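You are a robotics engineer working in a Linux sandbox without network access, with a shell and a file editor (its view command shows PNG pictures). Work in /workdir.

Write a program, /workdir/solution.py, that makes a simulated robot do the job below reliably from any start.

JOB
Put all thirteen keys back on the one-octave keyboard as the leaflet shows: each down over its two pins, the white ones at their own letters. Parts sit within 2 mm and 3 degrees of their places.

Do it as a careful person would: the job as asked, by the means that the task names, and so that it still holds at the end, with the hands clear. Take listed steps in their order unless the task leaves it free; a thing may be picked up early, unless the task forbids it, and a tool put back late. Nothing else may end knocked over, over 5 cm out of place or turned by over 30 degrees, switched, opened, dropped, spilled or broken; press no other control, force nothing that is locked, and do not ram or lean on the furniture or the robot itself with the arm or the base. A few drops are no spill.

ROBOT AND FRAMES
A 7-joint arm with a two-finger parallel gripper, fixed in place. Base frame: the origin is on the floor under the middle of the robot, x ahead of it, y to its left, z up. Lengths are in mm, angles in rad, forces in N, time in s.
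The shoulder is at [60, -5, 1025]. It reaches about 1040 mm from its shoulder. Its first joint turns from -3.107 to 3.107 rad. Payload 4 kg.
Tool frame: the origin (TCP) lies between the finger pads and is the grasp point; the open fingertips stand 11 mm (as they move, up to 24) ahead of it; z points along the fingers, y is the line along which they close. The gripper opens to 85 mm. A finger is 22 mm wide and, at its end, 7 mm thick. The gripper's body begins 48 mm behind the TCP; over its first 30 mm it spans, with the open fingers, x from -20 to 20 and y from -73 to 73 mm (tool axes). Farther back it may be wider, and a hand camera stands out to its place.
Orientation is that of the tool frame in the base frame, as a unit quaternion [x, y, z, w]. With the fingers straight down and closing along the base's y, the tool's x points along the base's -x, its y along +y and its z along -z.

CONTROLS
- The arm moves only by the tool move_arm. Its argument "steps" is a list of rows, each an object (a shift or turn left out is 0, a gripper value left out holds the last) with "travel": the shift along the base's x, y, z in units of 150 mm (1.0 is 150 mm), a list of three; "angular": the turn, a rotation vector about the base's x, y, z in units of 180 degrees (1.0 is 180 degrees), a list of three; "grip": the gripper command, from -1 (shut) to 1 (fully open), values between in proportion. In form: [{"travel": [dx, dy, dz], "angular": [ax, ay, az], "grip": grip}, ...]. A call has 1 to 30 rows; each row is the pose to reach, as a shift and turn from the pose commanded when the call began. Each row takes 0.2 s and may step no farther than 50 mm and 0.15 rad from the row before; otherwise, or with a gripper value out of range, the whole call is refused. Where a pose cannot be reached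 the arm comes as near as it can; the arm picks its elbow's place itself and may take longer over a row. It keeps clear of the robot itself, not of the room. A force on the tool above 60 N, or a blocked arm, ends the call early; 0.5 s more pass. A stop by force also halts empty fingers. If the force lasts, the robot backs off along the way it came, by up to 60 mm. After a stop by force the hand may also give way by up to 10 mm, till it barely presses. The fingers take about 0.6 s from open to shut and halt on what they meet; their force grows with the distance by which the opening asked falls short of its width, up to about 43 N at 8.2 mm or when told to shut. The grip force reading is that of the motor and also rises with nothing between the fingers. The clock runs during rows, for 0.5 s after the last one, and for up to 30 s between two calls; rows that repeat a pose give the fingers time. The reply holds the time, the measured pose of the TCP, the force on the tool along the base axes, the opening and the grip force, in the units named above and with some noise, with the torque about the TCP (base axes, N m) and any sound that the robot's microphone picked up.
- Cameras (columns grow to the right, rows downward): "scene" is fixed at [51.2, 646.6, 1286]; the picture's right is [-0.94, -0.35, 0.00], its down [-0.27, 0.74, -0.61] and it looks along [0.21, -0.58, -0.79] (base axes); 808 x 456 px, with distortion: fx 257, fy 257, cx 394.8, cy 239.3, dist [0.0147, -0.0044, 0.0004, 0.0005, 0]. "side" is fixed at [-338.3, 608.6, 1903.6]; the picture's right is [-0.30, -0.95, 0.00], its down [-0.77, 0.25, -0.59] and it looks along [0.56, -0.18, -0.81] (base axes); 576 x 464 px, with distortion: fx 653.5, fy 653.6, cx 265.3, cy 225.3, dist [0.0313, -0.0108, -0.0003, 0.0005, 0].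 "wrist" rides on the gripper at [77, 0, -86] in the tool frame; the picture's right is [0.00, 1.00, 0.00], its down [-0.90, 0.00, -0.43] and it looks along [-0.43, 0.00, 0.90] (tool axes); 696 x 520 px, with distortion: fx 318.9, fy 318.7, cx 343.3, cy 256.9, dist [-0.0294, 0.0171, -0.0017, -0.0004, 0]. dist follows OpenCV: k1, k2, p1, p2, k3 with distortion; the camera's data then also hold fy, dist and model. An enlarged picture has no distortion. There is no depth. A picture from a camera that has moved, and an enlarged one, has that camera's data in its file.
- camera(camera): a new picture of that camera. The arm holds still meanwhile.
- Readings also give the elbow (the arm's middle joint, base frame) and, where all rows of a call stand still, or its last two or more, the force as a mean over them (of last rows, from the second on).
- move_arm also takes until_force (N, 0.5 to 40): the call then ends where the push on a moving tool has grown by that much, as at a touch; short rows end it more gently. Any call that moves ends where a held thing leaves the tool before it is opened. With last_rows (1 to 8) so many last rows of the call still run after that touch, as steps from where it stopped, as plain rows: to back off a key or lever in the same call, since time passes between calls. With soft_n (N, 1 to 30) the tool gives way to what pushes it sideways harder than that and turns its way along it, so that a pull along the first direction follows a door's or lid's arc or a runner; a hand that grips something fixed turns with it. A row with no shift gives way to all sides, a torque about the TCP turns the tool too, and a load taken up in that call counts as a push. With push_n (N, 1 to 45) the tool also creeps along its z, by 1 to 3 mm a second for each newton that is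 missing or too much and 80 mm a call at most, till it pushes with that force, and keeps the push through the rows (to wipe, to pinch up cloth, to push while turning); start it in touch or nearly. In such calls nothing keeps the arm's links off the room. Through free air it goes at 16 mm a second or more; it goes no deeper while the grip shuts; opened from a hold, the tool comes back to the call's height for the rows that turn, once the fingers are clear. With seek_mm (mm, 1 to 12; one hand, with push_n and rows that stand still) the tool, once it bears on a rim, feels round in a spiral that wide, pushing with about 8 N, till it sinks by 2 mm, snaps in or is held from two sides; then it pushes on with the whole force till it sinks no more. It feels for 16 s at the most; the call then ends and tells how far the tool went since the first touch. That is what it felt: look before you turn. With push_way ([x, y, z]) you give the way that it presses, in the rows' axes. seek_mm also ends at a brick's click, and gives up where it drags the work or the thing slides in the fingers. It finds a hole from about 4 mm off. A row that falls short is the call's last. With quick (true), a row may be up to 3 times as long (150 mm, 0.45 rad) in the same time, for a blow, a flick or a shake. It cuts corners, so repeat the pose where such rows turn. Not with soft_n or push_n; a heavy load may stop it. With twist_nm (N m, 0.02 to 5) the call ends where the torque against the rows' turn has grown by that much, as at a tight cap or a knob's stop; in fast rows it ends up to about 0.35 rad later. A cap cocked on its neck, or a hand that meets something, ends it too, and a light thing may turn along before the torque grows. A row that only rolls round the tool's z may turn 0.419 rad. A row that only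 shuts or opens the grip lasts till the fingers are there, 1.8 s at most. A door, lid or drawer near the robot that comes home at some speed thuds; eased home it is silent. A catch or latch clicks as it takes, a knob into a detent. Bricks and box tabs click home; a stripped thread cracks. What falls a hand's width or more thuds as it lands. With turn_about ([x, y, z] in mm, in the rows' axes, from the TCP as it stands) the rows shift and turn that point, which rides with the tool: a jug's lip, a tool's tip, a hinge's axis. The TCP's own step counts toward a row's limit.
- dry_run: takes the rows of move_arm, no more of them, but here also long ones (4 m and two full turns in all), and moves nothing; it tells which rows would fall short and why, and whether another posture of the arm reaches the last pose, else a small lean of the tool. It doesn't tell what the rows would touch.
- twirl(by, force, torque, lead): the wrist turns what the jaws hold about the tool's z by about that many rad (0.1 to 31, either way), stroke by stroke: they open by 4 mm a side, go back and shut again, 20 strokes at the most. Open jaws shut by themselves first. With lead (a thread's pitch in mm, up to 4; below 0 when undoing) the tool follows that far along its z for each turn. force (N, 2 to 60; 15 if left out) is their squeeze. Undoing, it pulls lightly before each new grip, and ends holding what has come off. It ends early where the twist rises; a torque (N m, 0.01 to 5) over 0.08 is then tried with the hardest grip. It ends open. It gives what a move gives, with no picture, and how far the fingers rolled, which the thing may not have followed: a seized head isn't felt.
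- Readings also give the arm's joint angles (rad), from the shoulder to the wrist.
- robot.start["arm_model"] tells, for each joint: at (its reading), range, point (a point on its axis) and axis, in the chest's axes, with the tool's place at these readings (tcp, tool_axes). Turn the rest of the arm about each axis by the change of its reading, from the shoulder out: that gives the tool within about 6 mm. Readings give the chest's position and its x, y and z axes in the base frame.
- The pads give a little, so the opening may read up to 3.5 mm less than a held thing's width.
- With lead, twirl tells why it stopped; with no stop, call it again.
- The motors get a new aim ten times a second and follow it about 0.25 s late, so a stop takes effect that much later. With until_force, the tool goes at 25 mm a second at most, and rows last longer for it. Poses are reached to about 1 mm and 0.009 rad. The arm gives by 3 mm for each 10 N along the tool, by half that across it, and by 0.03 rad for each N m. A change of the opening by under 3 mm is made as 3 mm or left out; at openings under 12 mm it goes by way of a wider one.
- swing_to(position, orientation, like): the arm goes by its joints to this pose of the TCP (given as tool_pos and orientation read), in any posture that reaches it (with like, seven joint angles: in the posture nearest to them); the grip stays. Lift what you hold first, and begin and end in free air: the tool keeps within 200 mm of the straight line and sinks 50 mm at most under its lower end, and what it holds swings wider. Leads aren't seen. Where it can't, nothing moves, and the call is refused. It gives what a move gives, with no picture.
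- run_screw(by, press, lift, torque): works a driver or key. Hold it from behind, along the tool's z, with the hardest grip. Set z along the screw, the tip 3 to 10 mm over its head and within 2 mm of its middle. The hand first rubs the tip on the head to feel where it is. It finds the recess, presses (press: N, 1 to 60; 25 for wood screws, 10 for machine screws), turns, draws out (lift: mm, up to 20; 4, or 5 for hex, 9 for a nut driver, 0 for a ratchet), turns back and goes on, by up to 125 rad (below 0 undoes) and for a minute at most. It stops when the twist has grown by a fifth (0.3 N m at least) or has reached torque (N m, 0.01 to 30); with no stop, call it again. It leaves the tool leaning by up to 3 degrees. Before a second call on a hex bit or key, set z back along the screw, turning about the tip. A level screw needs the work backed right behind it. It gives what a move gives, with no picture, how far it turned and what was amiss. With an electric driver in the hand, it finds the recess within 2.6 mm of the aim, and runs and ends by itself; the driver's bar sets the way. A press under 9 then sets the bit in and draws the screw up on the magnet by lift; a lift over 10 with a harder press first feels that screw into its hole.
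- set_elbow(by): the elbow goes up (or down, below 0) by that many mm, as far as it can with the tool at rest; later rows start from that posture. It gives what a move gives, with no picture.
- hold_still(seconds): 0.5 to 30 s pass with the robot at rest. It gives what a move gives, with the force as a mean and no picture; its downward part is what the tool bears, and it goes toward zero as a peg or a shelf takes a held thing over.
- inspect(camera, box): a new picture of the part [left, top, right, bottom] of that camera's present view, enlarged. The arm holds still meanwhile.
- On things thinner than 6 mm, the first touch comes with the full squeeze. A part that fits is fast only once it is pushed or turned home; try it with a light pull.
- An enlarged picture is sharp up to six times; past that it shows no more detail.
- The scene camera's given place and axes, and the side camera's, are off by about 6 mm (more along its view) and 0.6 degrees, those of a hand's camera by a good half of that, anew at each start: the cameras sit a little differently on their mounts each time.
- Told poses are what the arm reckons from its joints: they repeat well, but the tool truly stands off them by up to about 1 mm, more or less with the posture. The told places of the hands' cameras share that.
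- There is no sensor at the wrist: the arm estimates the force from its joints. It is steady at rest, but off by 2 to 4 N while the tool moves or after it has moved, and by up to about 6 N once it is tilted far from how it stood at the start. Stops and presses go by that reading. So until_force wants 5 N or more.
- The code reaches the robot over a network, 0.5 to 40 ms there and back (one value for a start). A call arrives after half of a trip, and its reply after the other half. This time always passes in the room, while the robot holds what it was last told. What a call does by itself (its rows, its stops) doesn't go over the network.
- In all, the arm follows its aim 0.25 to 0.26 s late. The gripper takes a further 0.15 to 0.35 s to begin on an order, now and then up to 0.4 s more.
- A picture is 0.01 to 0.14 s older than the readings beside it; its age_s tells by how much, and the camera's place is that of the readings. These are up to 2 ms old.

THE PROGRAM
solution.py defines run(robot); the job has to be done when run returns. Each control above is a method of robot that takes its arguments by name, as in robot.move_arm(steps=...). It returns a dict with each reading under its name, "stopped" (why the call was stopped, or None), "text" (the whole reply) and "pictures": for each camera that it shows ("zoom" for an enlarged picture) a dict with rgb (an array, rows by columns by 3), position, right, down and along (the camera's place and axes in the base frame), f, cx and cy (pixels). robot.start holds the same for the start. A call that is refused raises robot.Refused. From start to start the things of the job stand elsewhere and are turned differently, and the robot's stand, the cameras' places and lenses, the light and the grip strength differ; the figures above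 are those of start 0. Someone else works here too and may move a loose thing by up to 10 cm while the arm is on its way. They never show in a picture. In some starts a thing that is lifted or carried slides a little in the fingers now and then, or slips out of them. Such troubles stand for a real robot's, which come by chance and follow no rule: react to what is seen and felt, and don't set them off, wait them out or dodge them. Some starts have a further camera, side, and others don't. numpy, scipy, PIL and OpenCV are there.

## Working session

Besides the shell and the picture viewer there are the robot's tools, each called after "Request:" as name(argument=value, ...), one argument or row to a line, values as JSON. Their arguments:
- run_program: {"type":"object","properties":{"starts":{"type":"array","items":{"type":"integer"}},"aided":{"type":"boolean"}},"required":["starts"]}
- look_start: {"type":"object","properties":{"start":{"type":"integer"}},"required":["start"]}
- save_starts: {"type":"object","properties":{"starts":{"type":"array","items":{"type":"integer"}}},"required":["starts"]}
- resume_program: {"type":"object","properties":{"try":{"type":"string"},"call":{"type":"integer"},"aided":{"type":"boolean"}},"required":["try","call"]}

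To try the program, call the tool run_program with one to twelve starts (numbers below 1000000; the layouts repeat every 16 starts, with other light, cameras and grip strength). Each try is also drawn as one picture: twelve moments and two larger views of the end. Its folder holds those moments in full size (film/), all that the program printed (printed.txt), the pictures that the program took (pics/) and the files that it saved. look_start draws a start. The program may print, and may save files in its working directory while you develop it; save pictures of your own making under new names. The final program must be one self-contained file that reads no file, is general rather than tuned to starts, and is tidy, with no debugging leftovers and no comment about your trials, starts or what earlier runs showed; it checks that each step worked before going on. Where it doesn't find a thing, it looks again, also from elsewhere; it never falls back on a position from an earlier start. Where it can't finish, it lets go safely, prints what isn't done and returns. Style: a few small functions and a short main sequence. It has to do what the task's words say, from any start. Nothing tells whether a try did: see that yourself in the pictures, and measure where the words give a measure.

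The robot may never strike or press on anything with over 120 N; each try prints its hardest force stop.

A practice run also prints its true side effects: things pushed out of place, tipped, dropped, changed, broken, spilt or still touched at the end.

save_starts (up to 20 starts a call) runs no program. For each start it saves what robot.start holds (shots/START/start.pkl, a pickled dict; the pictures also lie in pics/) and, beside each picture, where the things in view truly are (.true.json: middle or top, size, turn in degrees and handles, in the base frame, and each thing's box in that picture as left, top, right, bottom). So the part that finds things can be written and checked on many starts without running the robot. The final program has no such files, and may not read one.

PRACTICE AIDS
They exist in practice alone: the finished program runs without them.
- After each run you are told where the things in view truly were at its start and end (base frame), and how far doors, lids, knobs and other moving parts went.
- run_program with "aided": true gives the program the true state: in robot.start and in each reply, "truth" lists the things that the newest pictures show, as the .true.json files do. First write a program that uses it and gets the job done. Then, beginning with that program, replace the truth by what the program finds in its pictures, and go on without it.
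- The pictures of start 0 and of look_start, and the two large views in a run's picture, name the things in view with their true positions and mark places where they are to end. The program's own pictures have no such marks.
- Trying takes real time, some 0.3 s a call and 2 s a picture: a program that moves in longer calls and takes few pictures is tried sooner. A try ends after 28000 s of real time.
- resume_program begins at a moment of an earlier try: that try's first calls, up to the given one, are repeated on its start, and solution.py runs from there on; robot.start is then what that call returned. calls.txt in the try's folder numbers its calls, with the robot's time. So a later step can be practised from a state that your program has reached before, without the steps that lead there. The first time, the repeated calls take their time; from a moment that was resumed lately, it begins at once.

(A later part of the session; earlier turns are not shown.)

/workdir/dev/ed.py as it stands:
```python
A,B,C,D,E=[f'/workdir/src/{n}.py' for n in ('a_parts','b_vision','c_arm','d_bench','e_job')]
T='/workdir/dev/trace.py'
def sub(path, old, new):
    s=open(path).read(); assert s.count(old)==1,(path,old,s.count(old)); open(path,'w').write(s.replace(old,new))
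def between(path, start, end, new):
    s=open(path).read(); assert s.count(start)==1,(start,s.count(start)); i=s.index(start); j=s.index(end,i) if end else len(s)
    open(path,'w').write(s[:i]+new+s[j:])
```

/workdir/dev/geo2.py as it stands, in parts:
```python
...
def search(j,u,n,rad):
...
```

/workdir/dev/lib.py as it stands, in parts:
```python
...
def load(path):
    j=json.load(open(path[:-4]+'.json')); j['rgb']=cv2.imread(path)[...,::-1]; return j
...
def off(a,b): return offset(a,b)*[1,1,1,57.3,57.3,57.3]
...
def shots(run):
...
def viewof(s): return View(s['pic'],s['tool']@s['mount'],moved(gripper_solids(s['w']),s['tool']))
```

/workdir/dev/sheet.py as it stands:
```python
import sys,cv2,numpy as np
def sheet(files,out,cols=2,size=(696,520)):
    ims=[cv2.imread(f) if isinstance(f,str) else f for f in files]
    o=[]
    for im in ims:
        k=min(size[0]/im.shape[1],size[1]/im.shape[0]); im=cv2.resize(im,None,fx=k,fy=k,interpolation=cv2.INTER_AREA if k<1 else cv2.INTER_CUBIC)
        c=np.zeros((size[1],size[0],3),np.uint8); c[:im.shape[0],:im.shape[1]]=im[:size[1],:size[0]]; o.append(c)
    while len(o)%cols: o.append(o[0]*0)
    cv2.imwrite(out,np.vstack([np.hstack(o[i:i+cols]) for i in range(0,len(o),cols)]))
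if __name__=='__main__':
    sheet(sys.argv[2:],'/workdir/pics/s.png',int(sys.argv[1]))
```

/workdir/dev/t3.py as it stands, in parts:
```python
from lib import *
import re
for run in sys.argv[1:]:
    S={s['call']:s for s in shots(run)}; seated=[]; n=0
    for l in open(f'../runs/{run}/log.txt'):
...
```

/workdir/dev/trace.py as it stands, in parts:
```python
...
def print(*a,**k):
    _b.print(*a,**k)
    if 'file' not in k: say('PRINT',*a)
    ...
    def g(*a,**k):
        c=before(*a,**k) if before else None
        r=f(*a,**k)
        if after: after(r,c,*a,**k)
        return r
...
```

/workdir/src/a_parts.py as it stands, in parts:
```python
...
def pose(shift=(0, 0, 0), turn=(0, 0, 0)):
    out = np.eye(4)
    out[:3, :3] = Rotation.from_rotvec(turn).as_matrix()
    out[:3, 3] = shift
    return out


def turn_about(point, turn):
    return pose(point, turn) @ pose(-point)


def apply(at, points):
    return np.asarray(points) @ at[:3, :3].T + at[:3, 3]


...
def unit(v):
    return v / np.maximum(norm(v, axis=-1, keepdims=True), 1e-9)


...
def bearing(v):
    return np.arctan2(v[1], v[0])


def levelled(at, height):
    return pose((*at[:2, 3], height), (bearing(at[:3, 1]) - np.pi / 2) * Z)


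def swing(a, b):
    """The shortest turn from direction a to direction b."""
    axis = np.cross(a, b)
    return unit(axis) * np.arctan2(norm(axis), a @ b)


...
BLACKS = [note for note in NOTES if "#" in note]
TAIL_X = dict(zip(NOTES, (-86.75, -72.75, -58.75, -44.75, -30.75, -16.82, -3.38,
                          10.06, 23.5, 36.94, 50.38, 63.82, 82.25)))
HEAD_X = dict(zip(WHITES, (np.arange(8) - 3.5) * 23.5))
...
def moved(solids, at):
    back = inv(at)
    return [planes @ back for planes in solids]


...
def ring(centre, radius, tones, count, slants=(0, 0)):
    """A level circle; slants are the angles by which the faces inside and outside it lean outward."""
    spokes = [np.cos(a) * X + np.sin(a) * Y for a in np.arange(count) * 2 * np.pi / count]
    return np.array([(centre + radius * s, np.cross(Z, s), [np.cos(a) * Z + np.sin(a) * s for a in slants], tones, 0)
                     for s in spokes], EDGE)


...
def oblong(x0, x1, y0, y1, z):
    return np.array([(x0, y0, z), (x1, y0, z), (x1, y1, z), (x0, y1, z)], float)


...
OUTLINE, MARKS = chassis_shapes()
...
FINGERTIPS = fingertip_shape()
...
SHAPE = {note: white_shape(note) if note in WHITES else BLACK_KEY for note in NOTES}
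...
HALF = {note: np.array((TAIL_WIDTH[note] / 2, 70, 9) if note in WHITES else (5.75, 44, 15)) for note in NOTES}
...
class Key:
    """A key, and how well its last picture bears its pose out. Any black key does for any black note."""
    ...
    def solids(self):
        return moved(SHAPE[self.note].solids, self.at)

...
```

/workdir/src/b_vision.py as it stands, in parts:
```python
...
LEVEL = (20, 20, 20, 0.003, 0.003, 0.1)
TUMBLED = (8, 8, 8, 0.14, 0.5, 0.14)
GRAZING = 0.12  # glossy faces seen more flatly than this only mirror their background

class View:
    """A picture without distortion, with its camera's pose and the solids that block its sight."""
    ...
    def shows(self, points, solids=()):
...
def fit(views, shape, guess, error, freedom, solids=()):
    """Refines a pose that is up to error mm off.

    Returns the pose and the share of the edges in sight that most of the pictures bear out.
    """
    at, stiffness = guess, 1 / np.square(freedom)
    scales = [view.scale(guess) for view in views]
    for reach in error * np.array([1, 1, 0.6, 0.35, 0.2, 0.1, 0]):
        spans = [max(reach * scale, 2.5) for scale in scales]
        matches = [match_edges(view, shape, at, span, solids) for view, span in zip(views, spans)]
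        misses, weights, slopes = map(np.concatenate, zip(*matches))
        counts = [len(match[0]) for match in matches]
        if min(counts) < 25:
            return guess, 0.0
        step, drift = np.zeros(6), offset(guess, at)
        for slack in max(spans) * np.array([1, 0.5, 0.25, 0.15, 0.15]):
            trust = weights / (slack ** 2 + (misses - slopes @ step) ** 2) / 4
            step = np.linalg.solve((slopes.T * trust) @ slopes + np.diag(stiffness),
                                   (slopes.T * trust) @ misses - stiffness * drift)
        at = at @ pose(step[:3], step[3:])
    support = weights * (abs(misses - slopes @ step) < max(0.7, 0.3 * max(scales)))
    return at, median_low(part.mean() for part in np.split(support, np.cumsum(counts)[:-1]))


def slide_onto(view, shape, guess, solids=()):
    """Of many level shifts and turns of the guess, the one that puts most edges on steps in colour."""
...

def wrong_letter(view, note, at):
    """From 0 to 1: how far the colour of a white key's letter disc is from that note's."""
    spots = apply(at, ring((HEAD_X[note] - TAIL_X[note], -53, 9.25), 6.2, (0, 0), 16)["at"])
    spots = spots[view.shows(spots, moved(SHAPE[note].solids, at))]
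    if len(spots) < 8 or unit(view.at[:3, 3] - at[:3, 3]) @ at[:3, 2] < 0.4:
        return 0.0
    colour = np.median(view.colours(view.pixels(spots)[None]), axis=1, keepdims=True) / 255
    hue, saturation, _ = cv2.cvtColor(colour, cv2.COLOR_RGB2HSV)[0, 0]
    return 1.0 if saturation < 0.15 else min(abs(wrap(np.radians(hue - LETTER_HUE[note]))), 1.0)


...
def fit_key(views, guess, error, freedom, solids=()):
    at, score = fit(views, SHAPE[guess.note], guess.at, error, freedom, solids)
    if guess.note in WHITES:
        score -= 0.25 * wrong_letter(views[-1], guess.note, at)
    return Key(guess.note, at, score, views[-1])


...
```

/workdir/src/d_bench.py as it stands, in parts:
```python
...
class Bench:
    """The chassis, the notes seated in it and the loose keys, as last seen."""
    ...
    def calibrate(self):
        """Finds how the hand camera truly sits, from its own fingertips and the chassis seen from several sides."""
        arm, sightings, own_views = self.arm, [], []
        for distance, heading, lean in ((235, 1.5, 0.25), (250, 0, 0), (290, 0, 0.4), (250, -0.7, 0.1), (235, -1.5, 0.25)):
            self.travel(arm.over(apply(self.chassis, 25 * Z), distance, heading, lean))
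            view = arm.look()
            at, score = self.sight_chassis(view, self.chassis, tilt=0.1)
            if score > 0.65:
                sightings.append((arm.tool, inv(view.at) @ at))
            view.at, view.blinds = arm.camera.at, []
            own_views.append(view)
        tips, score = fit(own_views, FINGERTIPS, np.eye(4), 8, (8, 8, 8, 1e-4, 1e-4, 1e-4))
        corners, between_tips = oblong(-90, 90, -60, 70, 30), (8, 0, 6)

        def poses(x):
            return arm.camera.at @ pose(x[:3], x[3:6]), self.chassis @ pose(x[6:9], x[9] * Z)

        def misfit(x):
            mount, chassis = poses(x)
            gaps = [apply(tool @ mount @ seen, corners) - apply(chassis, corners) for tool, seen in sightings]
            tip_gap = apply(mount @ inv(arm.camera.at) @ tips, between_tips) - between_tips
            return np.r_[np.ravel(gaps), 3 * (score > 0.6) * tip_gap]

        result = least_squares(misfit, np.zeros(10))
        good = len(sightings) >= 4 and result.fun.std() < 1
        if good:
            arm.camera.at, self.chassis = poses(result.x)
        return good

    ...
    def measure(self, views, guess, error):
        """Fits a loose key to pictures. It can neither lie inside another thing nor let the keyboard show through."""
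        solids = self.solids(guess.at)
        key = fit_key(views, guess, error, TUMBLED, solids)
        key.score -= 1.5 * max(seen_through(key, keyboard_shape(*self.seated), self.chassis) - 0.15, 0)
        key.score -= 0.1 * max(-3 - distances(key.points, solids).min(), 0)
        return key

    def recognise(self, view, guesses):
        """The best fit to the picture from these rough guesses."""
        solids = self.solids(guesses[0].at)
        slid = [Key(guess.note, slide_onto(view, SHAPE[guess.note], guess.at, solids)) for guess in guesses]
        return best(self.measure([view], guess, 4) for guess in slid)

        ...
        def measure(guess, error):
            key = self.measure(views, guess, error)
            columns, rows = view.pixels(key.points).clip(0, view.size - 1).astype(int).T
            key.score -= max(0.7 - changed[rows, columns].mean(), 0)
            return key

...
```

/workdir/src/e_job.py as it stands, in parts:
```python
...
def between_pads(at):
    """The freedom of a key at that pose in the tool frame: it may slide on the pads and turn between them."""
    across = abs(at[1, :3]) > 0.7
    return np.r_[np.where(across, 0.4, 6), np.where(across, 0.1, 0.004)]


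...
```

View /workdir/pics/s.png

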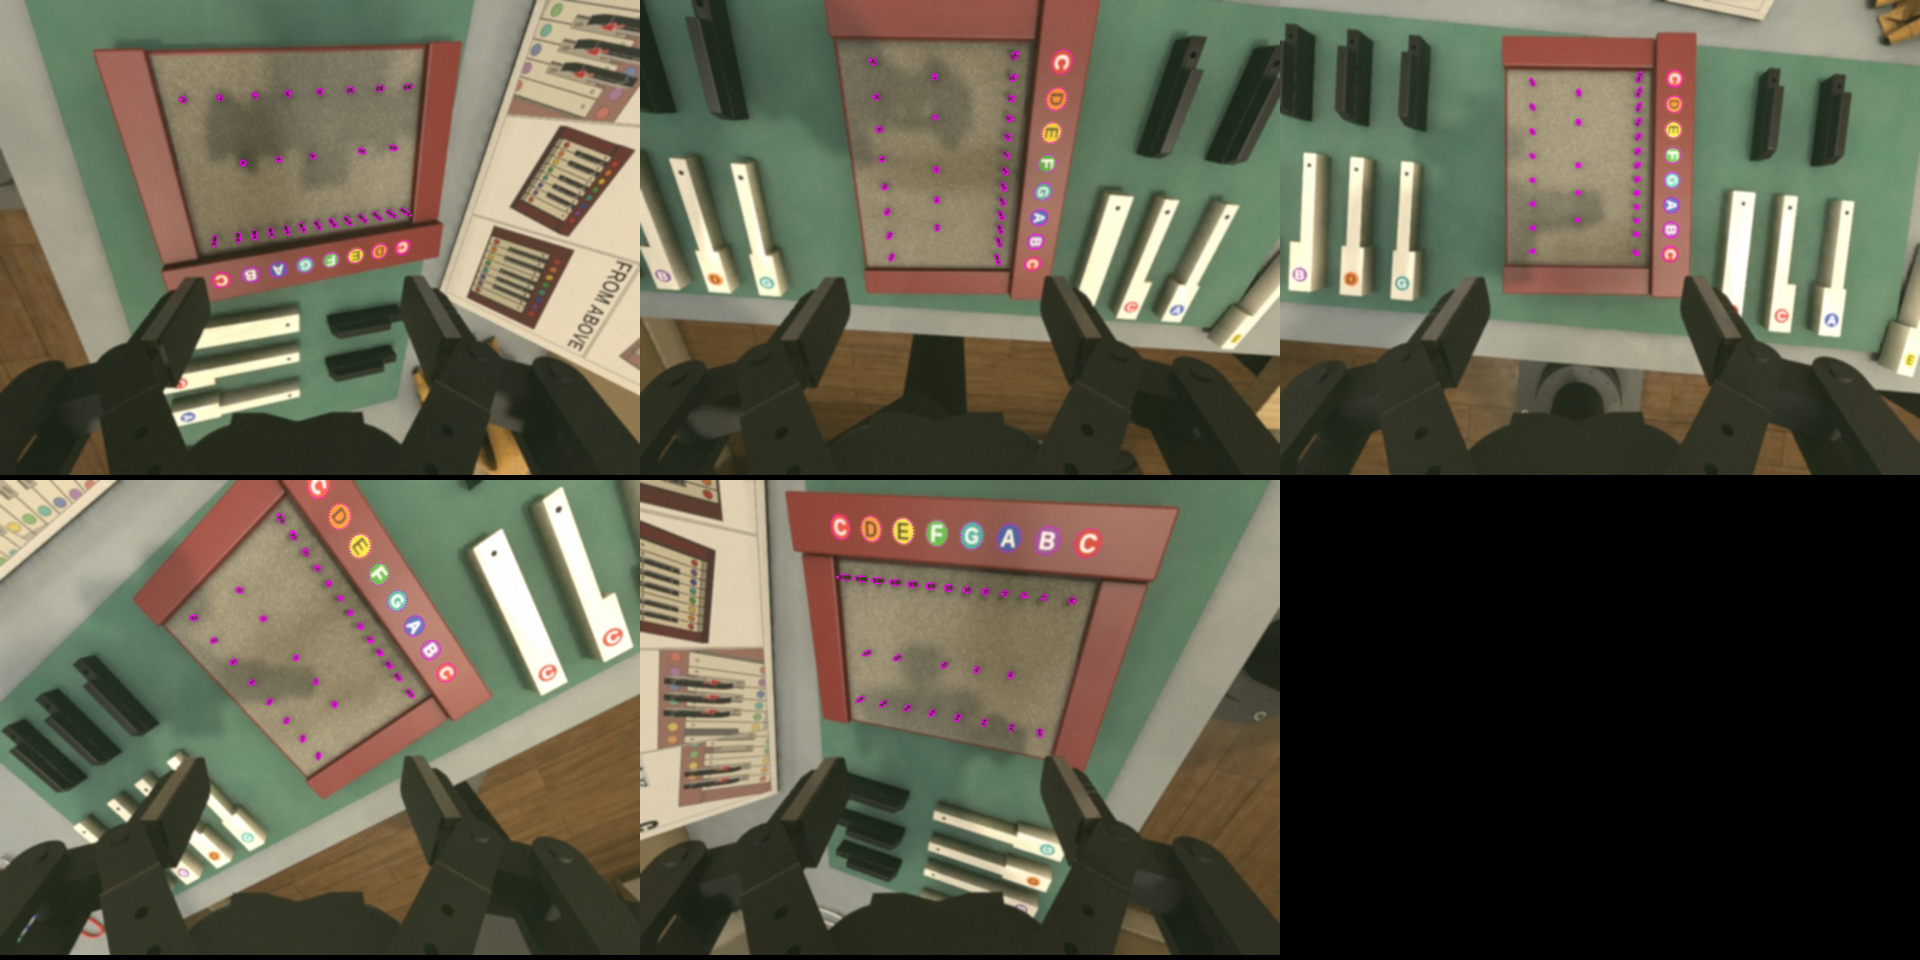

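```bash
cd /workdir; cat > dev/t_cal2.py <<'EOF'
from lib import *
for run in sys.argv[1:]:
    S=shots(run)
    ch=S[8]['ch']; M0=S[1]['mount']; sights=[]; own=[]
    for s in S[1:6]:
        v=viewof(s)
        rough,_=fit([v],OUTLINE,slide_onto(v,OUTLINE,ch),8,LEVEL)
        at,sc=fit([v],MARKS,slide_onto(v,MARKS,rough),3,(20,20,20,.1,.1,.1))
        sights.append((s['tool'],inv(v.at)@at)); own.append(View(s['pic'],M0))
    later=[]
    for s in S[6:]:
        if s['pic']['f']<340 and s['w']>80 and len(later)<14:
            v=viewof(s); st=s.get('state'); 
            at,sc=fit([v],MARKS,ch,4,(20,20,20,.1,.1,.1))
            if sc>.6: later.append((s['tool'],inv(v.at)@at))
    corners=oblong(-90,90,-60,70,30); pads=np.array([(8,45,6),(8,-45,6)])
    for mode in (0,3,6,12):
        tips,score=fit(own,FINGERTIPS,np.eye(4),8,(8,8,8,1e-4,1e-4,.03 if mode else 1e-4))
        def poses(x): return M0@pose(x[:3],x[3:6]),ch@pose(x[6:9],x[9]*Z)
        def misfit(x,sights=sights):
            m,c=poses(x)
            gaps=[apply(t@m@seen,corners)-apply(c,corners) for t,seen in sights]
            if mode: tg=mode*130*(unit(apply(inv(m),pads))-unit(apply(inv(M0)@tips,pads))).ravel()
            else: tg=3*(apply(m@inv(M0)@tips,(8,0,6))-(8,0,6))
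            return np.r_[np.ravel(gaps),tg]
        r=least_squares(misfit,np.zeros(10)); m,c=poses(r.x)
        print(run,mode,round(score,2),m[:3,3],r.x[3:6]*57.3,c[:3,3],round(np.degrees(bearing(c[:3,0])),2),r.fun.std().round(2),'later',len(later),misfit(r.x,later).std().round(2))
EOF
cd dev; python3 t_cal2.py 014_start1015 014_start2001 014_start3002 014_start4003 010_start105 010_start122
```

```text
014_start1015 0 0.67 [ 77.69   4.98 -91.8 ] [-0.06  0.01  1.07] [469.13 472.07 745.24] -131.44 0.41 later 14 1.47
014_start1015 3 0.83 [ 77.76   4.71 -92.09] [-0.07  0.16  0.63] [469.12 472.07 745.55] -130.98 0.4 later 14 0.88
014_start1015 6 0.83 [ 77.73   4.54 -92.07] [-0.06  0.21  0.57] [469.11 472.09 745.53] -130.91 0.4 later 14 0.82
014_start1015 12 0.83 [ 77.71   4.47 -92.06] [-0.06  0.23  0.54] [469.11 472.1  745.52] -130.88 0.4 later 14 0.8
014_start2001 0 0.83 [ 76.28  -1.95 -92.23] [-0.1   0.08  0.11] [475.03 470.55 746.41] 55.86 0.26 later 14 0.39
014_start2001 3 0.83 [ 76.32  -1.79 -92.14] [-0.11  0.03  0.2 ] [475.05 470.56 746.33] 55.75 0.26 later 14 0.35
014_start2001 6 0.83 [ 76.37  -1.82 -92.14] [-0.12  0.03  0.21] [475.05 470.57 746.34] 55.74 0.26 later 14 0.35
014_start2001 12 0.83 [ 76.39  -1.84 -92.14] [-0.12  0.03  0.22] [475.05 470.57 746.35] 55.74 0.26 later 14 0.35
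014_start3002 0 0.83 [ 73.79  -3.76 -85.76] [-0.56 -0.1  -0.22] [530.56 417.17 746.17] -44.96 0.26 later 14 0.31
014_start3002 3 0.83 [ 73.74  -3.85 -85.79] [-0.55 -0.09 -0.2 ] [530.55 417.18 746.2 ] -44.97 0.26 later 14 0.32
014_start3002 6 0.83 [ 73.82  -3.95 -85.83] [-0.57 -0.07 -0.22] [530.54 417.18 746.25] -44.94 0.26 later 14 0.34
014_start3002 12 0.83 [ 73.85  -3.99 -85.85] [-0.57 -0.06 -0.24] [530.54 417.18 746.28] -44.93 0.26 later 14 0.35
014_start4003 0 0.83 [ 78.89  -0.72 -92.44] [-0.23 -0.46  0.13] [404.09 385.56 745.78] -45.92 0.33 later 14 0.77
014_start4003 3 0.83 [ 78.92  -1.03 -92.52] [-0.24 -0.35 -0.12] [404.05 385.57 745.86] -45.65 0.33 later 14 0.68
014_start4003 6 0.83 [ 78.89  -1.25 -92.5 ] [-0.23 -0.29 -0.21] [404.03 385.59 745.84] -45.55 0.34 later 14 0.72
014_start4003 12 0.83 [ 78.87  -1.35 -92.49] [-0.23 -0.26 -0.25] [404.02 385.6  745.83] -45.5 0.34 later 14 0.76
010_start105 0 0.81 [ 75.79   0.6  -85.71] [-0.14  0.14 -0.06] [481.72 413.93 746.6 ] -141.84 0.23 later 14 0.75
010_start105 3 0.81 [ 75.74   0.71 -85.66] [-0.13  0.1   0.03] [481.72 413.93 746.54] -141.94 0.22 later 14 0.7
010_start105 6 0.81 [ 75.8    0.75 -85.7 ] [-0.14  0.08  0.05] [481.72 413.92 746.6 ] -141.96 0.22 later 14 0.69
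010_start105 12 0.81 [ 75.83   0.77 -85.72] [-0.15  0.08  0.06] [481.72 413.91 746.62] -141.97 0.22 later 14 0.69
010_start122 0 0.83 [ 80.33  -0.38 -87.59] [-0.32 -0.15 -0.05] [530.24 417.68 746.17] -44.85 0.35 later 14 0.54
010_start122 3 0.83 [ 80.36  -0.32 -87.68] [-0.32 -0.17 -0.01] [530.23 417.66 746.26] -44.89 0.34 later 14 0.51
010_start122 6 0.83 [ 80.27  -0.33 -87.65] [-0.31 -0.17 -0.01] [530.23 417.66 746.22] -44.9 0.34 later 14 0.51
010_start122 12 0.83 [ 80.24  -0.34 -87.64] [-0.3  -0.17 -0.01] [530.23 417.67 746.2 ] -44.9 0.34 later 14 0.52
```

```bash
cd /workdir; cat dev/joints.py; cd dev; python3 joints.py 014_start2001 238 258 | cut -c1-200; awk -F'[][]' '$2>=236 && $2<=260' ../runs/014_start2001/log.txt | cut -c1-220
```

```text
import pickle,sys,glob,numpy as np
np.set_printoptions(precision=2,suppress=True,linewidth=200)
f=open(f'/workdir/runs/{sys.argv[1]}/rec.pkl','rb'); a,b=int(sys.argv[2]),int(sys.argv[3]); i=-1
from scipy.spatial.transform import Rotation
while True:
    try: n,kw,o=pickle.load(f)
    except Exception: break
    if n=='note': continue
    i+=1
    if n=='start' and a==0: print(o['arm_model']['range'])
    if a<=i<=b and 'tool_pos' in o:
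        R=Rotation.from_quat(o['orientation']).as_matrix()
        print(i,n,len(kw.get('steps',[])),np.array(o['tool_pos']),'x',R[:,0],'z',R[:,2],np.array(o['joint angles']),o['gripper_width'],np.array(o['ft_force']))
    if i>b: break
238 move_arm 15 [628.3 212.6 907.5] x [-0.23  0.67 -0.71] z [ 0.23 -0.67 -0.71] [0.92 1.06 0.58 0.95 0.27 1.41 1.28] 22.5 [ 1.3 -0.7 -2.1]
239 move_arm 2 [628.  212.6 883.2] x [-0.23  0.67 -0.71] z [ 0.23 -0.67 -0.71] [0.92 1.09 0.57 0.98 0.27 1.37 1.25] 22.5 [ 0.8  0.6 -1.4]
241 move_arm 16 [628.2 213.7 849. ] x [-0.23  0.65 -0.72] z [ 0.24 -0.68 -0.69] [0.92 1.15 0.56 0.98 0.27 1.34 1.21] 22.5 [ 1.7 -0.8  2.4]
242 move_arm 3 [628.6 213.6 847.8] x [-0.23  0.65 -0.72] z [ 0.24 -0.68 -0.69] [0.92 1.15 0.56 0.98 0.27 1.34 1.21] 29.5 [ 2.4 -1.  -0.5]
243 move_arm 6 [616.8 244.6 879.1] x [-0.23  0.65 -0.72] z [ 0.24 -0.68 -0.69] [0.95 1.13 0.55 0.89 0.27 1.46 1.22] 29.5 [ 1.8 -1.  -1.6]
244 move_arm 3 [617.9 243.9 879.2] x [-0.23  0.66 -0.72] z [ 0.23 -0.68 -0.69] [0.95 1.14 0.58 0.88 0.24 1.46 1.23] 85.2 [ 2.3 -1.  -1.1]
246 move_arm 3 [617.8 243.5 931.9] x [-0.23  0.66 -0.72] z [ 0.23 -0.68 -0.69] [0.95 1.08 0.58 0.83 0.27 1.54 1.28] 85.2 [ 2.2  0.8 -1.2]
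247 move_arm 27 [652.4 144.6 932.3] x [ 0.23 -0.68 -0.7 ] z [-0.24  0.66 -0.71] [ 0.08  1.07  0.53  0.8  -1.09  1.83 -0.96] 85.2 [ 1.6 -1.   0.5]
248 move_arm 3 [652.7 145.3 885.3] x [ 0.23 -0.67 -0.71] z [-0.23  0.67 -0.71] [ 0.08  1.12  0.51  0.85 -1.09  1.76 -0.89] 85.2 [ 0.6 -2.   1.7]
250 move_arm 5 [ 652.9  144.9 1001. ] x [ 0.23 -0.67 -0.7 ] z [-0.23  0.66 -0.71] [ 0.06  1.02  0.52  0.68 -1.11  1.93 -1.09] 85.2 [ 1.6 -1.5  0.5]
251 move_arm 7 [ 656.3  121.5 1001.3] x [ 0.01 -0.02 -1.  ] z [-0.28  0.96 -0.02] [-0.29  1.36 -0.18  0.56 -1.19  2.01 -1.18] 85.2 [ 2.6 -0.2  2.3]
252 move_arm 7 [654.8 121.9 822.2] x [ 0.57  0.12 -0.81] z [-0.27  0.96 -0.04] [-0.28  1.71 -0.2   0.32 -1.09  1.99 -0.43] 85.2 [ 3.3 -1.6  2.5]
254 move_arm 3 [655.1 121.9 822.7] x [ 0.57  0.12 -0.81] z [-0.27  0.96 -0.04] [-0.28  1.7  -0.2   0.32 -1.09  1.98 -0.43] 36.8 [ 1.8 -1.6  3.3]
255 move_arm 6 [654.6 140.5 829.5] x [ 0.04 -0.06 -1.  ] z [-0.33  0.94 -0.07] [-0.23  1.75 -0.19  0.15 -1.11  2.05 -1.14] 36.8 [ 7.7 -2.  13.3]
256 move_arm 3 [654.4 140.3 829.8] x [ 0.04 -0.06 -1.  ] z [-0.33  0.94 -0.07] [-0.23  1.76 -0.2   0.14 -1.11  2.05 -1.15] 43.5 [ 7.8 -2.5 11.9]
257 move_arm 6 [662.7 100.7 826.9] x [ 0.62  0.11 -0.78] z [-0.27  0.96 -0.09] [-0.29  1.81 -1.06  0.05 -0.26  2.05 -0.55] 43.5 [ 1.9 -1.2  2. ]
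258 move_arm 3 [662.6  99.9 827.7] x [ 0.62  0.11 -0.77] z [-0.27  0.96 -0.09] [-0.28  1.81 -1.06  0.03 -0.26  2.06 -0.55] 85.2 [ 1.2 -0.7  2.2]
[236] picked 22.5 39.9 0.98 [-0.09  0.01 -0.39  0.21 -0.01 -0.39]
[240] held high C True 0.95 [-0.2  -0.15  0.48  0.84  0.01 -0.24]
[241]  let go [634.3 195.5 816.9] yaw -46.0 pitch 89.5 roll 65.3
[245] SETDOWN high C 0.00 [634.3 195.5 816.9] yaw -46.0 pitch 89.5 roll 65.3 [0.95 1.14 0.58 0.88 0.24 1.46 1.23]
[249]   recognise 1 high C 0.40 [633.1 196.3 817.1] yaw 27.9 pitch 88.5 roll -7.5
[253]   recognise 1 high C 0.70 [638.2 188.4 816.7] yaw -144.8 pitch -82.7 roll -166.0
[253] hover high C 0.82 [633.8 195.  817.3] yaw -150.1 pitch -89.0 roll -168.5
[255] PRINT high C: the fingers met something on the way down
```

```bash
cd /workdir; mkdir -p old/v4; cp src/*.py old/v4/; cat > /tmp/e.py <<'EOF'
exec(open('/workdir/dev/ed.py').read())
sub(D,'''(8, 8, 8, 1e-4, 1e-4, 1e-4))
        corners, between_tips = oblong(-90, 90, -60, 70, 30), (8, 0, 6)
''','''(8, 8, 8, 1e-4, 1e-4, 0.03))
        corners, pads = oblong(-90, 90, -60, 70, 30), [(8, 45, 6), (8, -45, 6)]
''')
sub(D,'''            tip_gap = apply(mount @ inv(arm.camera.at) @ tips, between_tips) - between_tips
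            return np.r_[np.ravel(gaps), 3 * (score > 0.6) * tip_gap]
''','''            squint = unit(apply(inv(mount), pads)) - unit(apply(inv(arm.camera.at) @ tips, pads))
            return np.r_[np.ravel(gaps), 650 * (score > 0.6) * squint.ravel()]
''')
between(B,'def wrong_letter','    colour = np.median','''def wrong_letter(view, note, at):
    """From 0 to 1: how far the colour of a white key's letter disc is from that note's; half if it faces away."""
    if unit(view.at[:3, 3] - at[:3, 3]) @ at[:3, 2] < 0.4:
        return 0.5
    spots = apply(at, ring((HEAD_X[note] - TAIL_X[note], -53, 9.25), 6.2, (0, 0), 16)["at"])
    spots = spots[view.shows(spots, moved(SHAPE[note].solids, at))]
    if len(spots) < 8:
        return 0.0
''')
EOF
python3 /tmp/e.py
cat >> dev/lib.py <<'EOF'
def recal(S):
    ch=S[8]['ch']; M0=S[1]['mount']; sights=[]; own=[]
    for s in S[1:6]:
        v=viewof(s)
        rough,_=fit([v],OUTLINE,slide_onto(v,OUTLINE,ch),8,LEVEL)
        at,sc=fit([v],MARKS,slide_onto(v,MARKS,rough),3,(20,20,20,.1,.1,.1))
        sights.append((s['tool'],inv(v.at)@at)); own.append(View(s['pic'],M0))
    corners=oblong(-90,90,-60,70,30); pads=np.array([(8,45,6),(8,-45,6)])
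    tips,score=fit(own,FINGERTIPS,np.eye(4),8,(8,8,8,1e-4,1e-4,.03))
    def poses(x): return M0@pose(x[:3],x[3:6]),ch@pose(x[6:9],x[9]*Z)
    def misfit(x):
        m,c=poses(x)
        return np.r_[np.ravel([apply(t@m@seen,corners)-apply(c,corners) for t,seen in sights]),650*(unit(apply(inv(m),pads))-unit(apply(inv(M0)@tips,pads))).ravel()]
    m,c=poses(least_squares(misfit,np.zeros(10)).x)
    for s in S[6:]:
        s['mount']=m; s['ch']=c
        if 'state' in s: s['state']['chassis']=c
    return S
def benchof(s):
    b=Bench.__new__(Bench); st=s['state']; b.chassis=st['chassis']; b.seated=st['seated']; b.loose=[Key(n,a) for n,a in st['loose']]; return b
EOF
cat > dev/t_flat.py <<'EOF'
from lib import *
for run in sys.argv[1:]:
    S=recal(shots(run)); print('==',run)
    for i,s in enumerate(S):
        if 'guess' in s and i+3<len(S) and 'held' in S[i+3] and s['note'] in BLACKS:
            b=benchof(s); v=viewof(s); free=b.recognise(v,[Key(s['note'],s['guess'])]); sol=b.solids(free.at)
            fl=[fit_key([v],Key(free.note,levelled(free.at,b.mat+h+HALF[free.note][2])),4,(8,8,.15,.001,.001,.1),sol) for h in (0,-6)]
            k=fl[0]; p=S[i+1]; at=inv(p['tool'])@k.at
            across=max((*at[:3,:3].T,*-at[:3,:3].T),key=lambda a:a[1]); at=turn_about(20*Z,swing(across,Y))@at; at=pose(-at[1,3]*Y)@at
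            h=S[i+3]; hv=viewof(h); g=Key(k.note,h['tool']@at)
            t=fit_key([hv],g,2,(.1,.1,.1,.001,.001,.001)); f=fit_key([hv],g,6,between_pads(at))
            print(s['call'],f'free {free.score:.2f}',off(k.at,free.at)[1:4],f'mat {k.score:.2f} z{k.at[2,3]:.1f} table {fl[1].score:.2f} | tight {t.score:.2f}',off(g.at,t.at)[1:4],f'free {f.score:.2f}',off(g.at,f.at)[1:4])
EOF
cd dev; python3 t_flat.py 014_start1015 014_start2001 014_start3002 014_start4003 010_start105 010_start122
```

```text
== 014_start1015
455 free 0.37 [ -1.82 -11.64  -1.2 ] mat 0.79 z760.5 table 0.60 | tight 0.77 [ 0.09 -0.   -0.01] free 0.83 [ 0.26  0.3  -0.22]
476 free 0.87 [0.25 0.85 0.19] mat 0.93 z760.6 table 0.62 | tight 0.80 [ 0.13 -0.05 -0.01] free 0.85 [ 0.13 -0.18 -0.23]
497 free 0.69 [1.16 2.64 2.83] mat 0.85 z760.6 table 0.70 | tight 0.83 [ 0.08 -0.   -0.01] free 0.86 [ 0.19  0.16 -0.11]
518 free 0.85 [0.23 0.5  0.47] mat 0.95 z760.5 table 0.82 | tight 0.57 [ 0.08 -0.02 -0.01] free 0.77 [ 0.21  0.06 -0.14]
541 free 0.95 [0.12 0.69 0.77] mat 0.85 z760.5 table 0.64 | tight 0.44 [ 0.04 -0.01 -0.01] free 0.56 [ 0.09  0.07 -0.45]
== 014_start2001
403 free 0.41 [0.32 0.92 1.24] mat 0.85 z761.4 table 0.59 | tight 0.46 [-0.07  0.04  0.01] free 0.56 [0.07 0.36 0.3 ]
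426 free 0.88 [-1.22 -2.52 -4.53] mat 0.97 z761.4 table 0.58 | tight 0.51 [ 0.13 -0.07 -0.01] free 0.78 [ 0.4  -0.13 -0.32]
448 free 0.63 [-0.11 -0.2   0.13] mat 0.86 z761.4 table 0.41 | tight 0.69 [ 0.05 -0.   -0.01] free 0.63 [0.45 0.51 0.24]
475 free 0.95 [0.46 1.47 1.04] mat 0.99 z761.4 table 0.56 | tight 0.75 [-0.05  0.04  0.01] free 0.79 [0.05 0.5  0.02]
497 free 0.98 [0.22 1.28 1.12] mat 0.76 z761.4 table 0.58 | tight 0.48 [-0.06  0.04  0.  ] free 0.68 [0.38 1.25 0.52]
== 014_start3002
553 free 0.71 [0.36 0.88 1.08] mat 0.70 z761.3 table 0.51 | tight 0.87 [ 0.05  0.03 -0.  ] free 0.82 [0.33 0.58 0.06]
574 free 0.90 [0.44 1.09 0.21] mat 0.96 z761.3 table 0.57 | tight 0.51 [-0.04  0.04  0.01] free 0.61 [0.24 0.88 0.16]
607 free 0.82 [-1.12 -2.26 -4.11] mat 0.88 z761.3 table 0.53 | tight 0.69 [-0.    0.04  0.  ] free 0.77 [0.18 0.54 0.01]
628 free 0.97 [0.53 1.8  1.41] mat 0.74 z761.3 table 0.77 | tight 0.54 [-0.19  0.08  0.01] free 0.79 [-0.18  0.37  0.16]
649 free 0.77 [0.77 2.35 2.3 ] mat 0.88 z761.3 table 0.62 | tight 0.71 [-0.03  0.05  0.01] free 0.75 [0.12 0.56 0.2 ]
== 014_start4003
536 free 0.70 [1.46 3.27 3.22] mat 0.82 z760.9 table 0.59 | tight 0.80 [ 0.11 -0.03  0.01] free 0.91 [0.61 0.61 0.49]
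557 free 0.79 [1.36 2.67 2.55] mat 0.83 z760.9 table 0.50 | tight 0.72 [ 0.09 -0.02  0.  ] free 0.78 [-0.07 -0.54 -0.83]
581 free 0.71 [2.   4.45 4.53] mat 0.84 z760.9 table 0.52 | tight 0.84 [ 0.02  0.04 -0.01] free 0.76 [-0.51 -0.87 -1.35]
603 free 0.78 [1.04 1.94 1.34] mat 0.86 z760.9 table 0.62 | tight 0.75 [ 0.03  0.04 -0.  ] free 0.85 [0.3  0.61 0.47]
624 free 0.62 [-1.23 -2.47 -3.31] mat 0.73 z760.9 table 0.50 | tight 0.68 [ 0.11 -0.01 -0.02] free 0.81 [0.61 0.62 0.04]
== 010_start105
770 free 0.08 [-0.   45.63  4.61] mat 0.00 z761.6 table 0.00 | tight 0.00 [0. 0. 0.] free 0.17 [-0.18  5.37  0.  ]
804 free 0.86 [ 7.62 29.27 85.76] mat 0.41 z761.6 table 0.47 | tight 0.03 [0. 0. 0.] free 0.00 [-0.01  5.43 -1.37]
822 free 0.90 [ 0.09  0.25 -0.01] mat 0.98 z761.7 table 0.51 | tight 0.77 [ 0.01  0.05 -0.  ] free 0.78 [0.19 0.47 0.43]
864 free 0.58 [-0.58 -1.15 -1.35] mat 0.69 z761.6 table 0.48 | tight 0.66 [ 0.17 -0.03 -0.02] free 0.89 [ 0.61  0.36 -0.06]
== 010_start122
554 free -0.28 [ 0.   33.22 -0.35] mat 0.00 z761.2 table 0.00 | tight 0.00 [0. 0. 0.] free 0.08 [-1.74  1.04  0.74]
588 free 0.82 [ 1.41 28.84 85.32] mat 0.16 z761.2 table 0.40 | tight 0.00 [0. 0. 0.] free 0.10 [ 0.03  6.42 -1.62]
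626 free 0.33 [ 0.24 -1.61  2.74] mat 0.18 z761.2 table 0.21 | tight 0.02 [-0.  0. -0.] free 0.35 [-1.13  4.07  2.58]
```

```bash
cd /workdir; cat > /tmp/e.py <<'EOF'
exec(open('/workdir/dev/ed.py').read())
sub(B,'max(0.7, 0.3 * max(scales))','max(0.7, TOL * max(scales))')
sub(B,'GRAZING = 0.12 ','TOL = 0.45\nGRAZING = 0.12 ')
EOF
python3 /tmp/e.py; cd dev; python3 t_flat.py 014_start1015 014_start2001 014_start3002 014_start4003 | cut -c1-150 > /tmp/a.txt &
cd /workdir/dev; cat > t_far.py <<'EOF'
from lib import *
import lib
out=[]
for run in sys.argv[1:]:
    S=recal(shots(run))
    true=[s['seen'] for i,s in enumerate(S) if 'guess' in s and i+3<len(S) and 'held' in S[i+3]]
    first=min(i for i,s in enumerate(S) if 'held' in s)-3
    for s in S[:first]:
        if 'guess' in s:
            b=benchof(s); v=viewof(s); sc=[]
            for tol in (.3,.45):
                lib.TOL=tol; k=b.measure([v],Key(s['note'],s['seen']),4); sc.append(k.score)
                f=fit_key([v],Key(k.note,levelled(k.at,b.mat+HALF[k.note][2])),4,(8,8,.15,.001,.001,.1),b.solids(k.at)); sc.append(f.score)
            d=min(norm(t[:3,3]-k.at[:3,3]) for t in true)
            out.append((s['note'] in BLACKS,d<9,run[-4:],s['call'],sc))
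for black in (0,1):
    for t in (1,0):
        A=[o for o in out if o[0]==black and o[1]==t]; A.sort(key=lambda o:o[4][2]*(1 if t else -1))
        print('black' if black else 'white',bool(t),len(A))
        for o in A[:7]: print('   ',o[2],o[3],np.array(o[4]))
EOF
python3 t_far.py 014_start1015 014_start2001 014_start3002 014_start4003 010_start105 010_start122; wait; cat /tmp/a.txt
```

```text
white True 40
    t122 59 [ 0.14 -0.19  0.26 -0.19]
    t105 44 [0.85 0.77 0.85 0.85]
    1015 47 [0.86 0.82 0.87 0.85]
    2001 35 [0.87 0.87 0.87 0.87]
    4003 27 [0.84 0.87 0.88 0.89]
    4003 36 [0.92 0.91 0.92 0.91]
    t105 45 [0.92 0.92 0.92 0.92]
white False 45
    t122 17 [1. 1. 1. 1.]
    t105 43 [1. 1. 1. 1.]
    t105 18 [0.99 0.99 0.99 0.99]
    t122 18 [0.99 0.99 0.99 0.99]
    t105 15 [0.97 0.97 0.97 0.97]
    2001 36 [0.93 0.93 0.93 0.93]
    t105 46 [0.92 0.92 0.92 0.92]
black True 23
    1015 53 [0.66 0.82 0.7  0.95]
    1015 52 [0.64 0.68 0.72 0.83]
    1015 22 [0.8  0.86 0.81 0.87]
    2001 40 [0.84 0.88 0.84 0.97]
    1015 23 [0.78 0.72 0.85 0.95]
    3002 45 [0.85 0.81 0.87 0.88]
    1015 65 [0.85 0.78 0.87 0.83]
black False 68
    t105 20 [0.96 0.79 0.98 0.96]
    t122 38 [0.97 0.78 0.98 0.99]
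    t122 20 [0.95 0.95 0.97 0.97]
    t105 21 [0.89 0.73 0.97 0.95]
    t122 37 [0.92 0.81 0.95 0.98]
    t105 48 [0.89 0.73 0.93 0.94]
    t105 47 [0.89 0.76 0.92 0.94]
== 014_start1015
455 free 0.45 [ -1.82 -11.64  -1.2 ] mat 0.86 z760.5 table 0.64 | tight 0.90 [ 0.09 -0.   -0.01] free 0.92 [ 0.26  0.3  -0.22]
476 free 0.96 [0.25 0.85 0.19] mat 0.95 z760.6 table 0.70 | tight 0.92 [ 0.13 -0.05 -0.01] free 0.92 [ 0.13 -0.18 -0.23]
497 free 0.84 [1.16 2.64 2.83] mat 0.85 z760.6 table 0.77 | tight 0.92 [ 0.08 -0.   -0.01] free 0.94 [ 0.19  0.16 -0.11]
518 free 0.96 [0.23 0.5  0.47] mat 0.99 z760.5 table 0.84 | tight 0.66 [ 0.08 -0.02 -0.01] free 0.83 [ 0.21  0.06 -0.14]
541 free 0.96 [0.12 0.69 0.77] mat 0.97 z760.5 table 0.71 | tight 0.54 [ 0.04 -0.01 -0.01] free 0.64 [ 0.09  0.07 -0.45]
== 014_start2001
403 free 0.54 [0.32 0.92 1.24] mat 0.85 z761.4 table 0.64 | tight 0.63 [-0.07  0.04  0.01] free 0.65 [0.07 0.36 0.3 ]
426 free 1.00 [-1.22 -2.52 -4.53] mat 0.97 z761.4 table 0.65 | tight 0.74 [ 0.13 -0.07 -0.01] free 0.93 [ 0.4  -0.13 -0.32]
448 free 0.66 [-0.11 -0.2   0.13] mat 0.88 z761.4 table 0.55 | tight 0.71 [ 0.05 -0.   -0.01] free 0.68 [0.45 0.51 0.24]
475 free 0.99 [0.46 1.47 1.04] mat 0.99 z761.4 table 0.64 | tight 0.90 [-0.05  0.04  0.01] free 0.90 [0.05 0.5  0.02]
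497 free 0.98 [0.22 1.28 1.12] mat 0.98 z761.4 table 0.72 | tight 0.72 [-0.06  0.04  0.  ] free 0.74 [0.38 1.25 0.52]
== 014_start3002
553 free 0.80 [0.36 0.88 1.08] mat 0.76 z761.3 table 0.56 | tight 0.90 [ 0.05  0.03 -0.  ] free 0.89 [0.33 0.58 0.06]
574 free 0.97 [0.44 1.09 0.21] mat 0.97 z761.3 table 0.66 | tight 0.65 [-0.04  0.04  0.01] free 0.68 [0.24 0.88 0.16]
607 free 0.89 [-1.12 -2.26 -4.11] mat 0.88 z761.3 table 0.58 | tight 0.85 [-0.    0.04  0.  ] free 0.91 [0.18 0.54 0.01]
628 free 1.00 [0.53 1.8  1.41] mat 0.93 z761.3 table 0.78 | tight 0.72 [-0.19  0.08  0.01] free 0.92 [-0.18  0.37  0.16]
649 free 0.84 [0.77 2.35 2.3 ] mat 0.92 z761.3 table 0.70 | tight 0.87 [-0.03  0.05  0.01] free 0.87 [0.12 0.56 0.2 ]
== 014_start4003
536 free 0.83 [1.46 3.27 3.22] mat 0.87 z760.9 table 0.61 | tight 0.92 [ 0.11 -0.03  0.01] free 0.92 [0.61 0.61 0.49]
557 free 0.84 [1.36 2.67 2.55] mat 0.85 z760.9 table 0.60 | tight 0.84 [ 0.09 -0.02  0.  ] free 0.83 [-0.07 -0.54 -0.83]
581 free 0.72 [2.   4.45 4.53] mat 0.86 z760.9 table 0.59 | tight 0.90 [ 0.02  0.04 -0.01] free 0.88 [-0.51 -0.87 -1.35]
603 free 0.86 [1.04 1.94 1.34] mat 0.87 z760.9 table 0.66 | tight 0.89 [ 0.03  0.04 -0.  ] free 0.97 [0.3  0.61 0.47]
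624 free 0.73 [-1.23 -2.47 -3.31] mat 0.75 z760.9 table 0.53 | tight 0.88 [ 0.11 -0.01 -0.02] free 0.89 [0.61 0.62 0.04]
```

```bash
cd /workdir/dev; python3 - <<'EOF'
s=open('t_far.py').read()
s=s.replace("""    first=min""","""    import re
    true=[pose([float(x) for x in re.search(r' \\[(.*?)\\] yaw',l).group(1).split()]) for l in open(f'../runs/{run}/log.txt') if '] add ' in l][:13]
    first=min""").replace("for i,s in enumerate(S) if 'held' in s)-3","for i,s in enumerate(S) if s['w']<40)-1").replace("A[:7]","A[:7] if not t else []")
open('t_far.py','w').write(s)
EOF
python3 t_far.py 014_start1015 014_start2001 014_start3002 014_start4003 010_start105 010_start122
```

```text
white True 45
white False 30
    t105 17 [0.72 0.52 0.72 0.52]
    1015 20 [0.52 0.51 0.52 0.51]
    4003 21 [0.38 0.39 0.38 0.4 ]
    2001 19 [0.33 0.14 0.34 0.15]
    1015 37 [0.29 0.18 0.33 0.22]
    2001 29 [0.31 0.04 0.31 0.04]
    1015 19 [ 0.29 -0.07  0.3  -0.07]
black True 34
black False 57
    t105 33 [0.48 0.3  0.54 0.4 ]
    3002 30 [0.42 0.29 0.49 0.36]
    t122 30 [0.42 0.39 0.45 0.46]
    t105 54 [0.32 0.34 0.44 0.39]
    t105 55 [0.33 0.31 0.4  0.37]
    t105 22 [0.38 0.45 0.38 0.45]
    1015 43 [0.34 0.19 0.38 0.26]
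```

```bash
cd /workdir/dev; python3 - <<'EOF'
from lib import *
st=pickle.load(open('../shots/1015/start.pkl','rb')); m=st['arm_model']
P=np.array(m['point']); print(np.array(m['range']).T, norm(P[3]-P[1]),norm(P[5]-P[3]),norm(m['tcp']-P[5]),P[1])
import re
for d in sorted(glob.glob('../runs/0[01]*')):
    try: L=[l for l in open(d+'/log.txt') if '] add ' in l][:13]
    except: continue
    if len(L)<13: continue
    r=lambda l: int(norm(np.array([float(x) for x in re.search(r' \[(.*?)\] yaw',l).group(1).split()][:2])-(60,-5)))
    print(d[8:],sorted(r(l) for l in L if '#' not in l),sorted(r(l) for l in L if '#' in l))
EOF
grep -h -E "short|reach" ../runs/014*/log.txt | cut -c1-250 | head -5
```

```text
[[-3.05 -2.2  -3.05  0.03 -3.05 -2.04 -3.05]
 [ 3.05  2.2   3.05  2.53  3.05  2.04  3.05]] 420.71637714736045 314.47807554740604 309.5001453957655 [64.  -3.6  0. ]
010_start105 [568, 578, 583, 596, 605, 617, 631, 647] [716, 721, 735, 739, 779]
010_start122 [564, 578, 584, 595, 602, 621, 629, 684] [709, 723, 730, 741, 752]
014_start1015 [559, 569, 586, 593, 596, 618, 642, 676] [707, 720, 733, 756, 782]
014_start2001 [557, 567, 586, 596, 608, 617, 641, 675] [707, 720, 735, 756, 782]
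014_start3002 [564, 578, 584, 595, 602, 621, 628, 683] [710, 723, 730, 742, 752]
014_start4003 [454, 470, 482, 495, 506, 523, 532, 710] [602, 620, 621, 643, 670]
[413]    # move_arm ['out of reach, approached as far as the arm can: row 3 (row 3: the arm is stretched; short by 9.0 mm and 0.087 rad)']
[222]    # move_arm ['out of reach, approached as far as the arm can: row 6 (row 6: joint 4, 7 at its end (1 is at the shoulder); short by 16.0 mm and 0.14 rad)']
[223]    # move_arm ['out of reach, approached as far as the arm can: row 1 (row 1: joint 4, 7 at its end (1 is at the shoulder); short by 8.0 mm and 0.07 rad)']
[227]    # move_arm ['out of reach, approached as far as the arm can: row 15 (row 15: joint 4 at its end (1 is at the shoulder); short by 19.0 mm and 0.087 rad)']
[242]    # move_arm ['out of reach, approached as far as the arm can: row 4 (row 4: joint 4, 7 at its end (1 is at the shoulder); short by 10.0 mm and 0.035 rad)']
```

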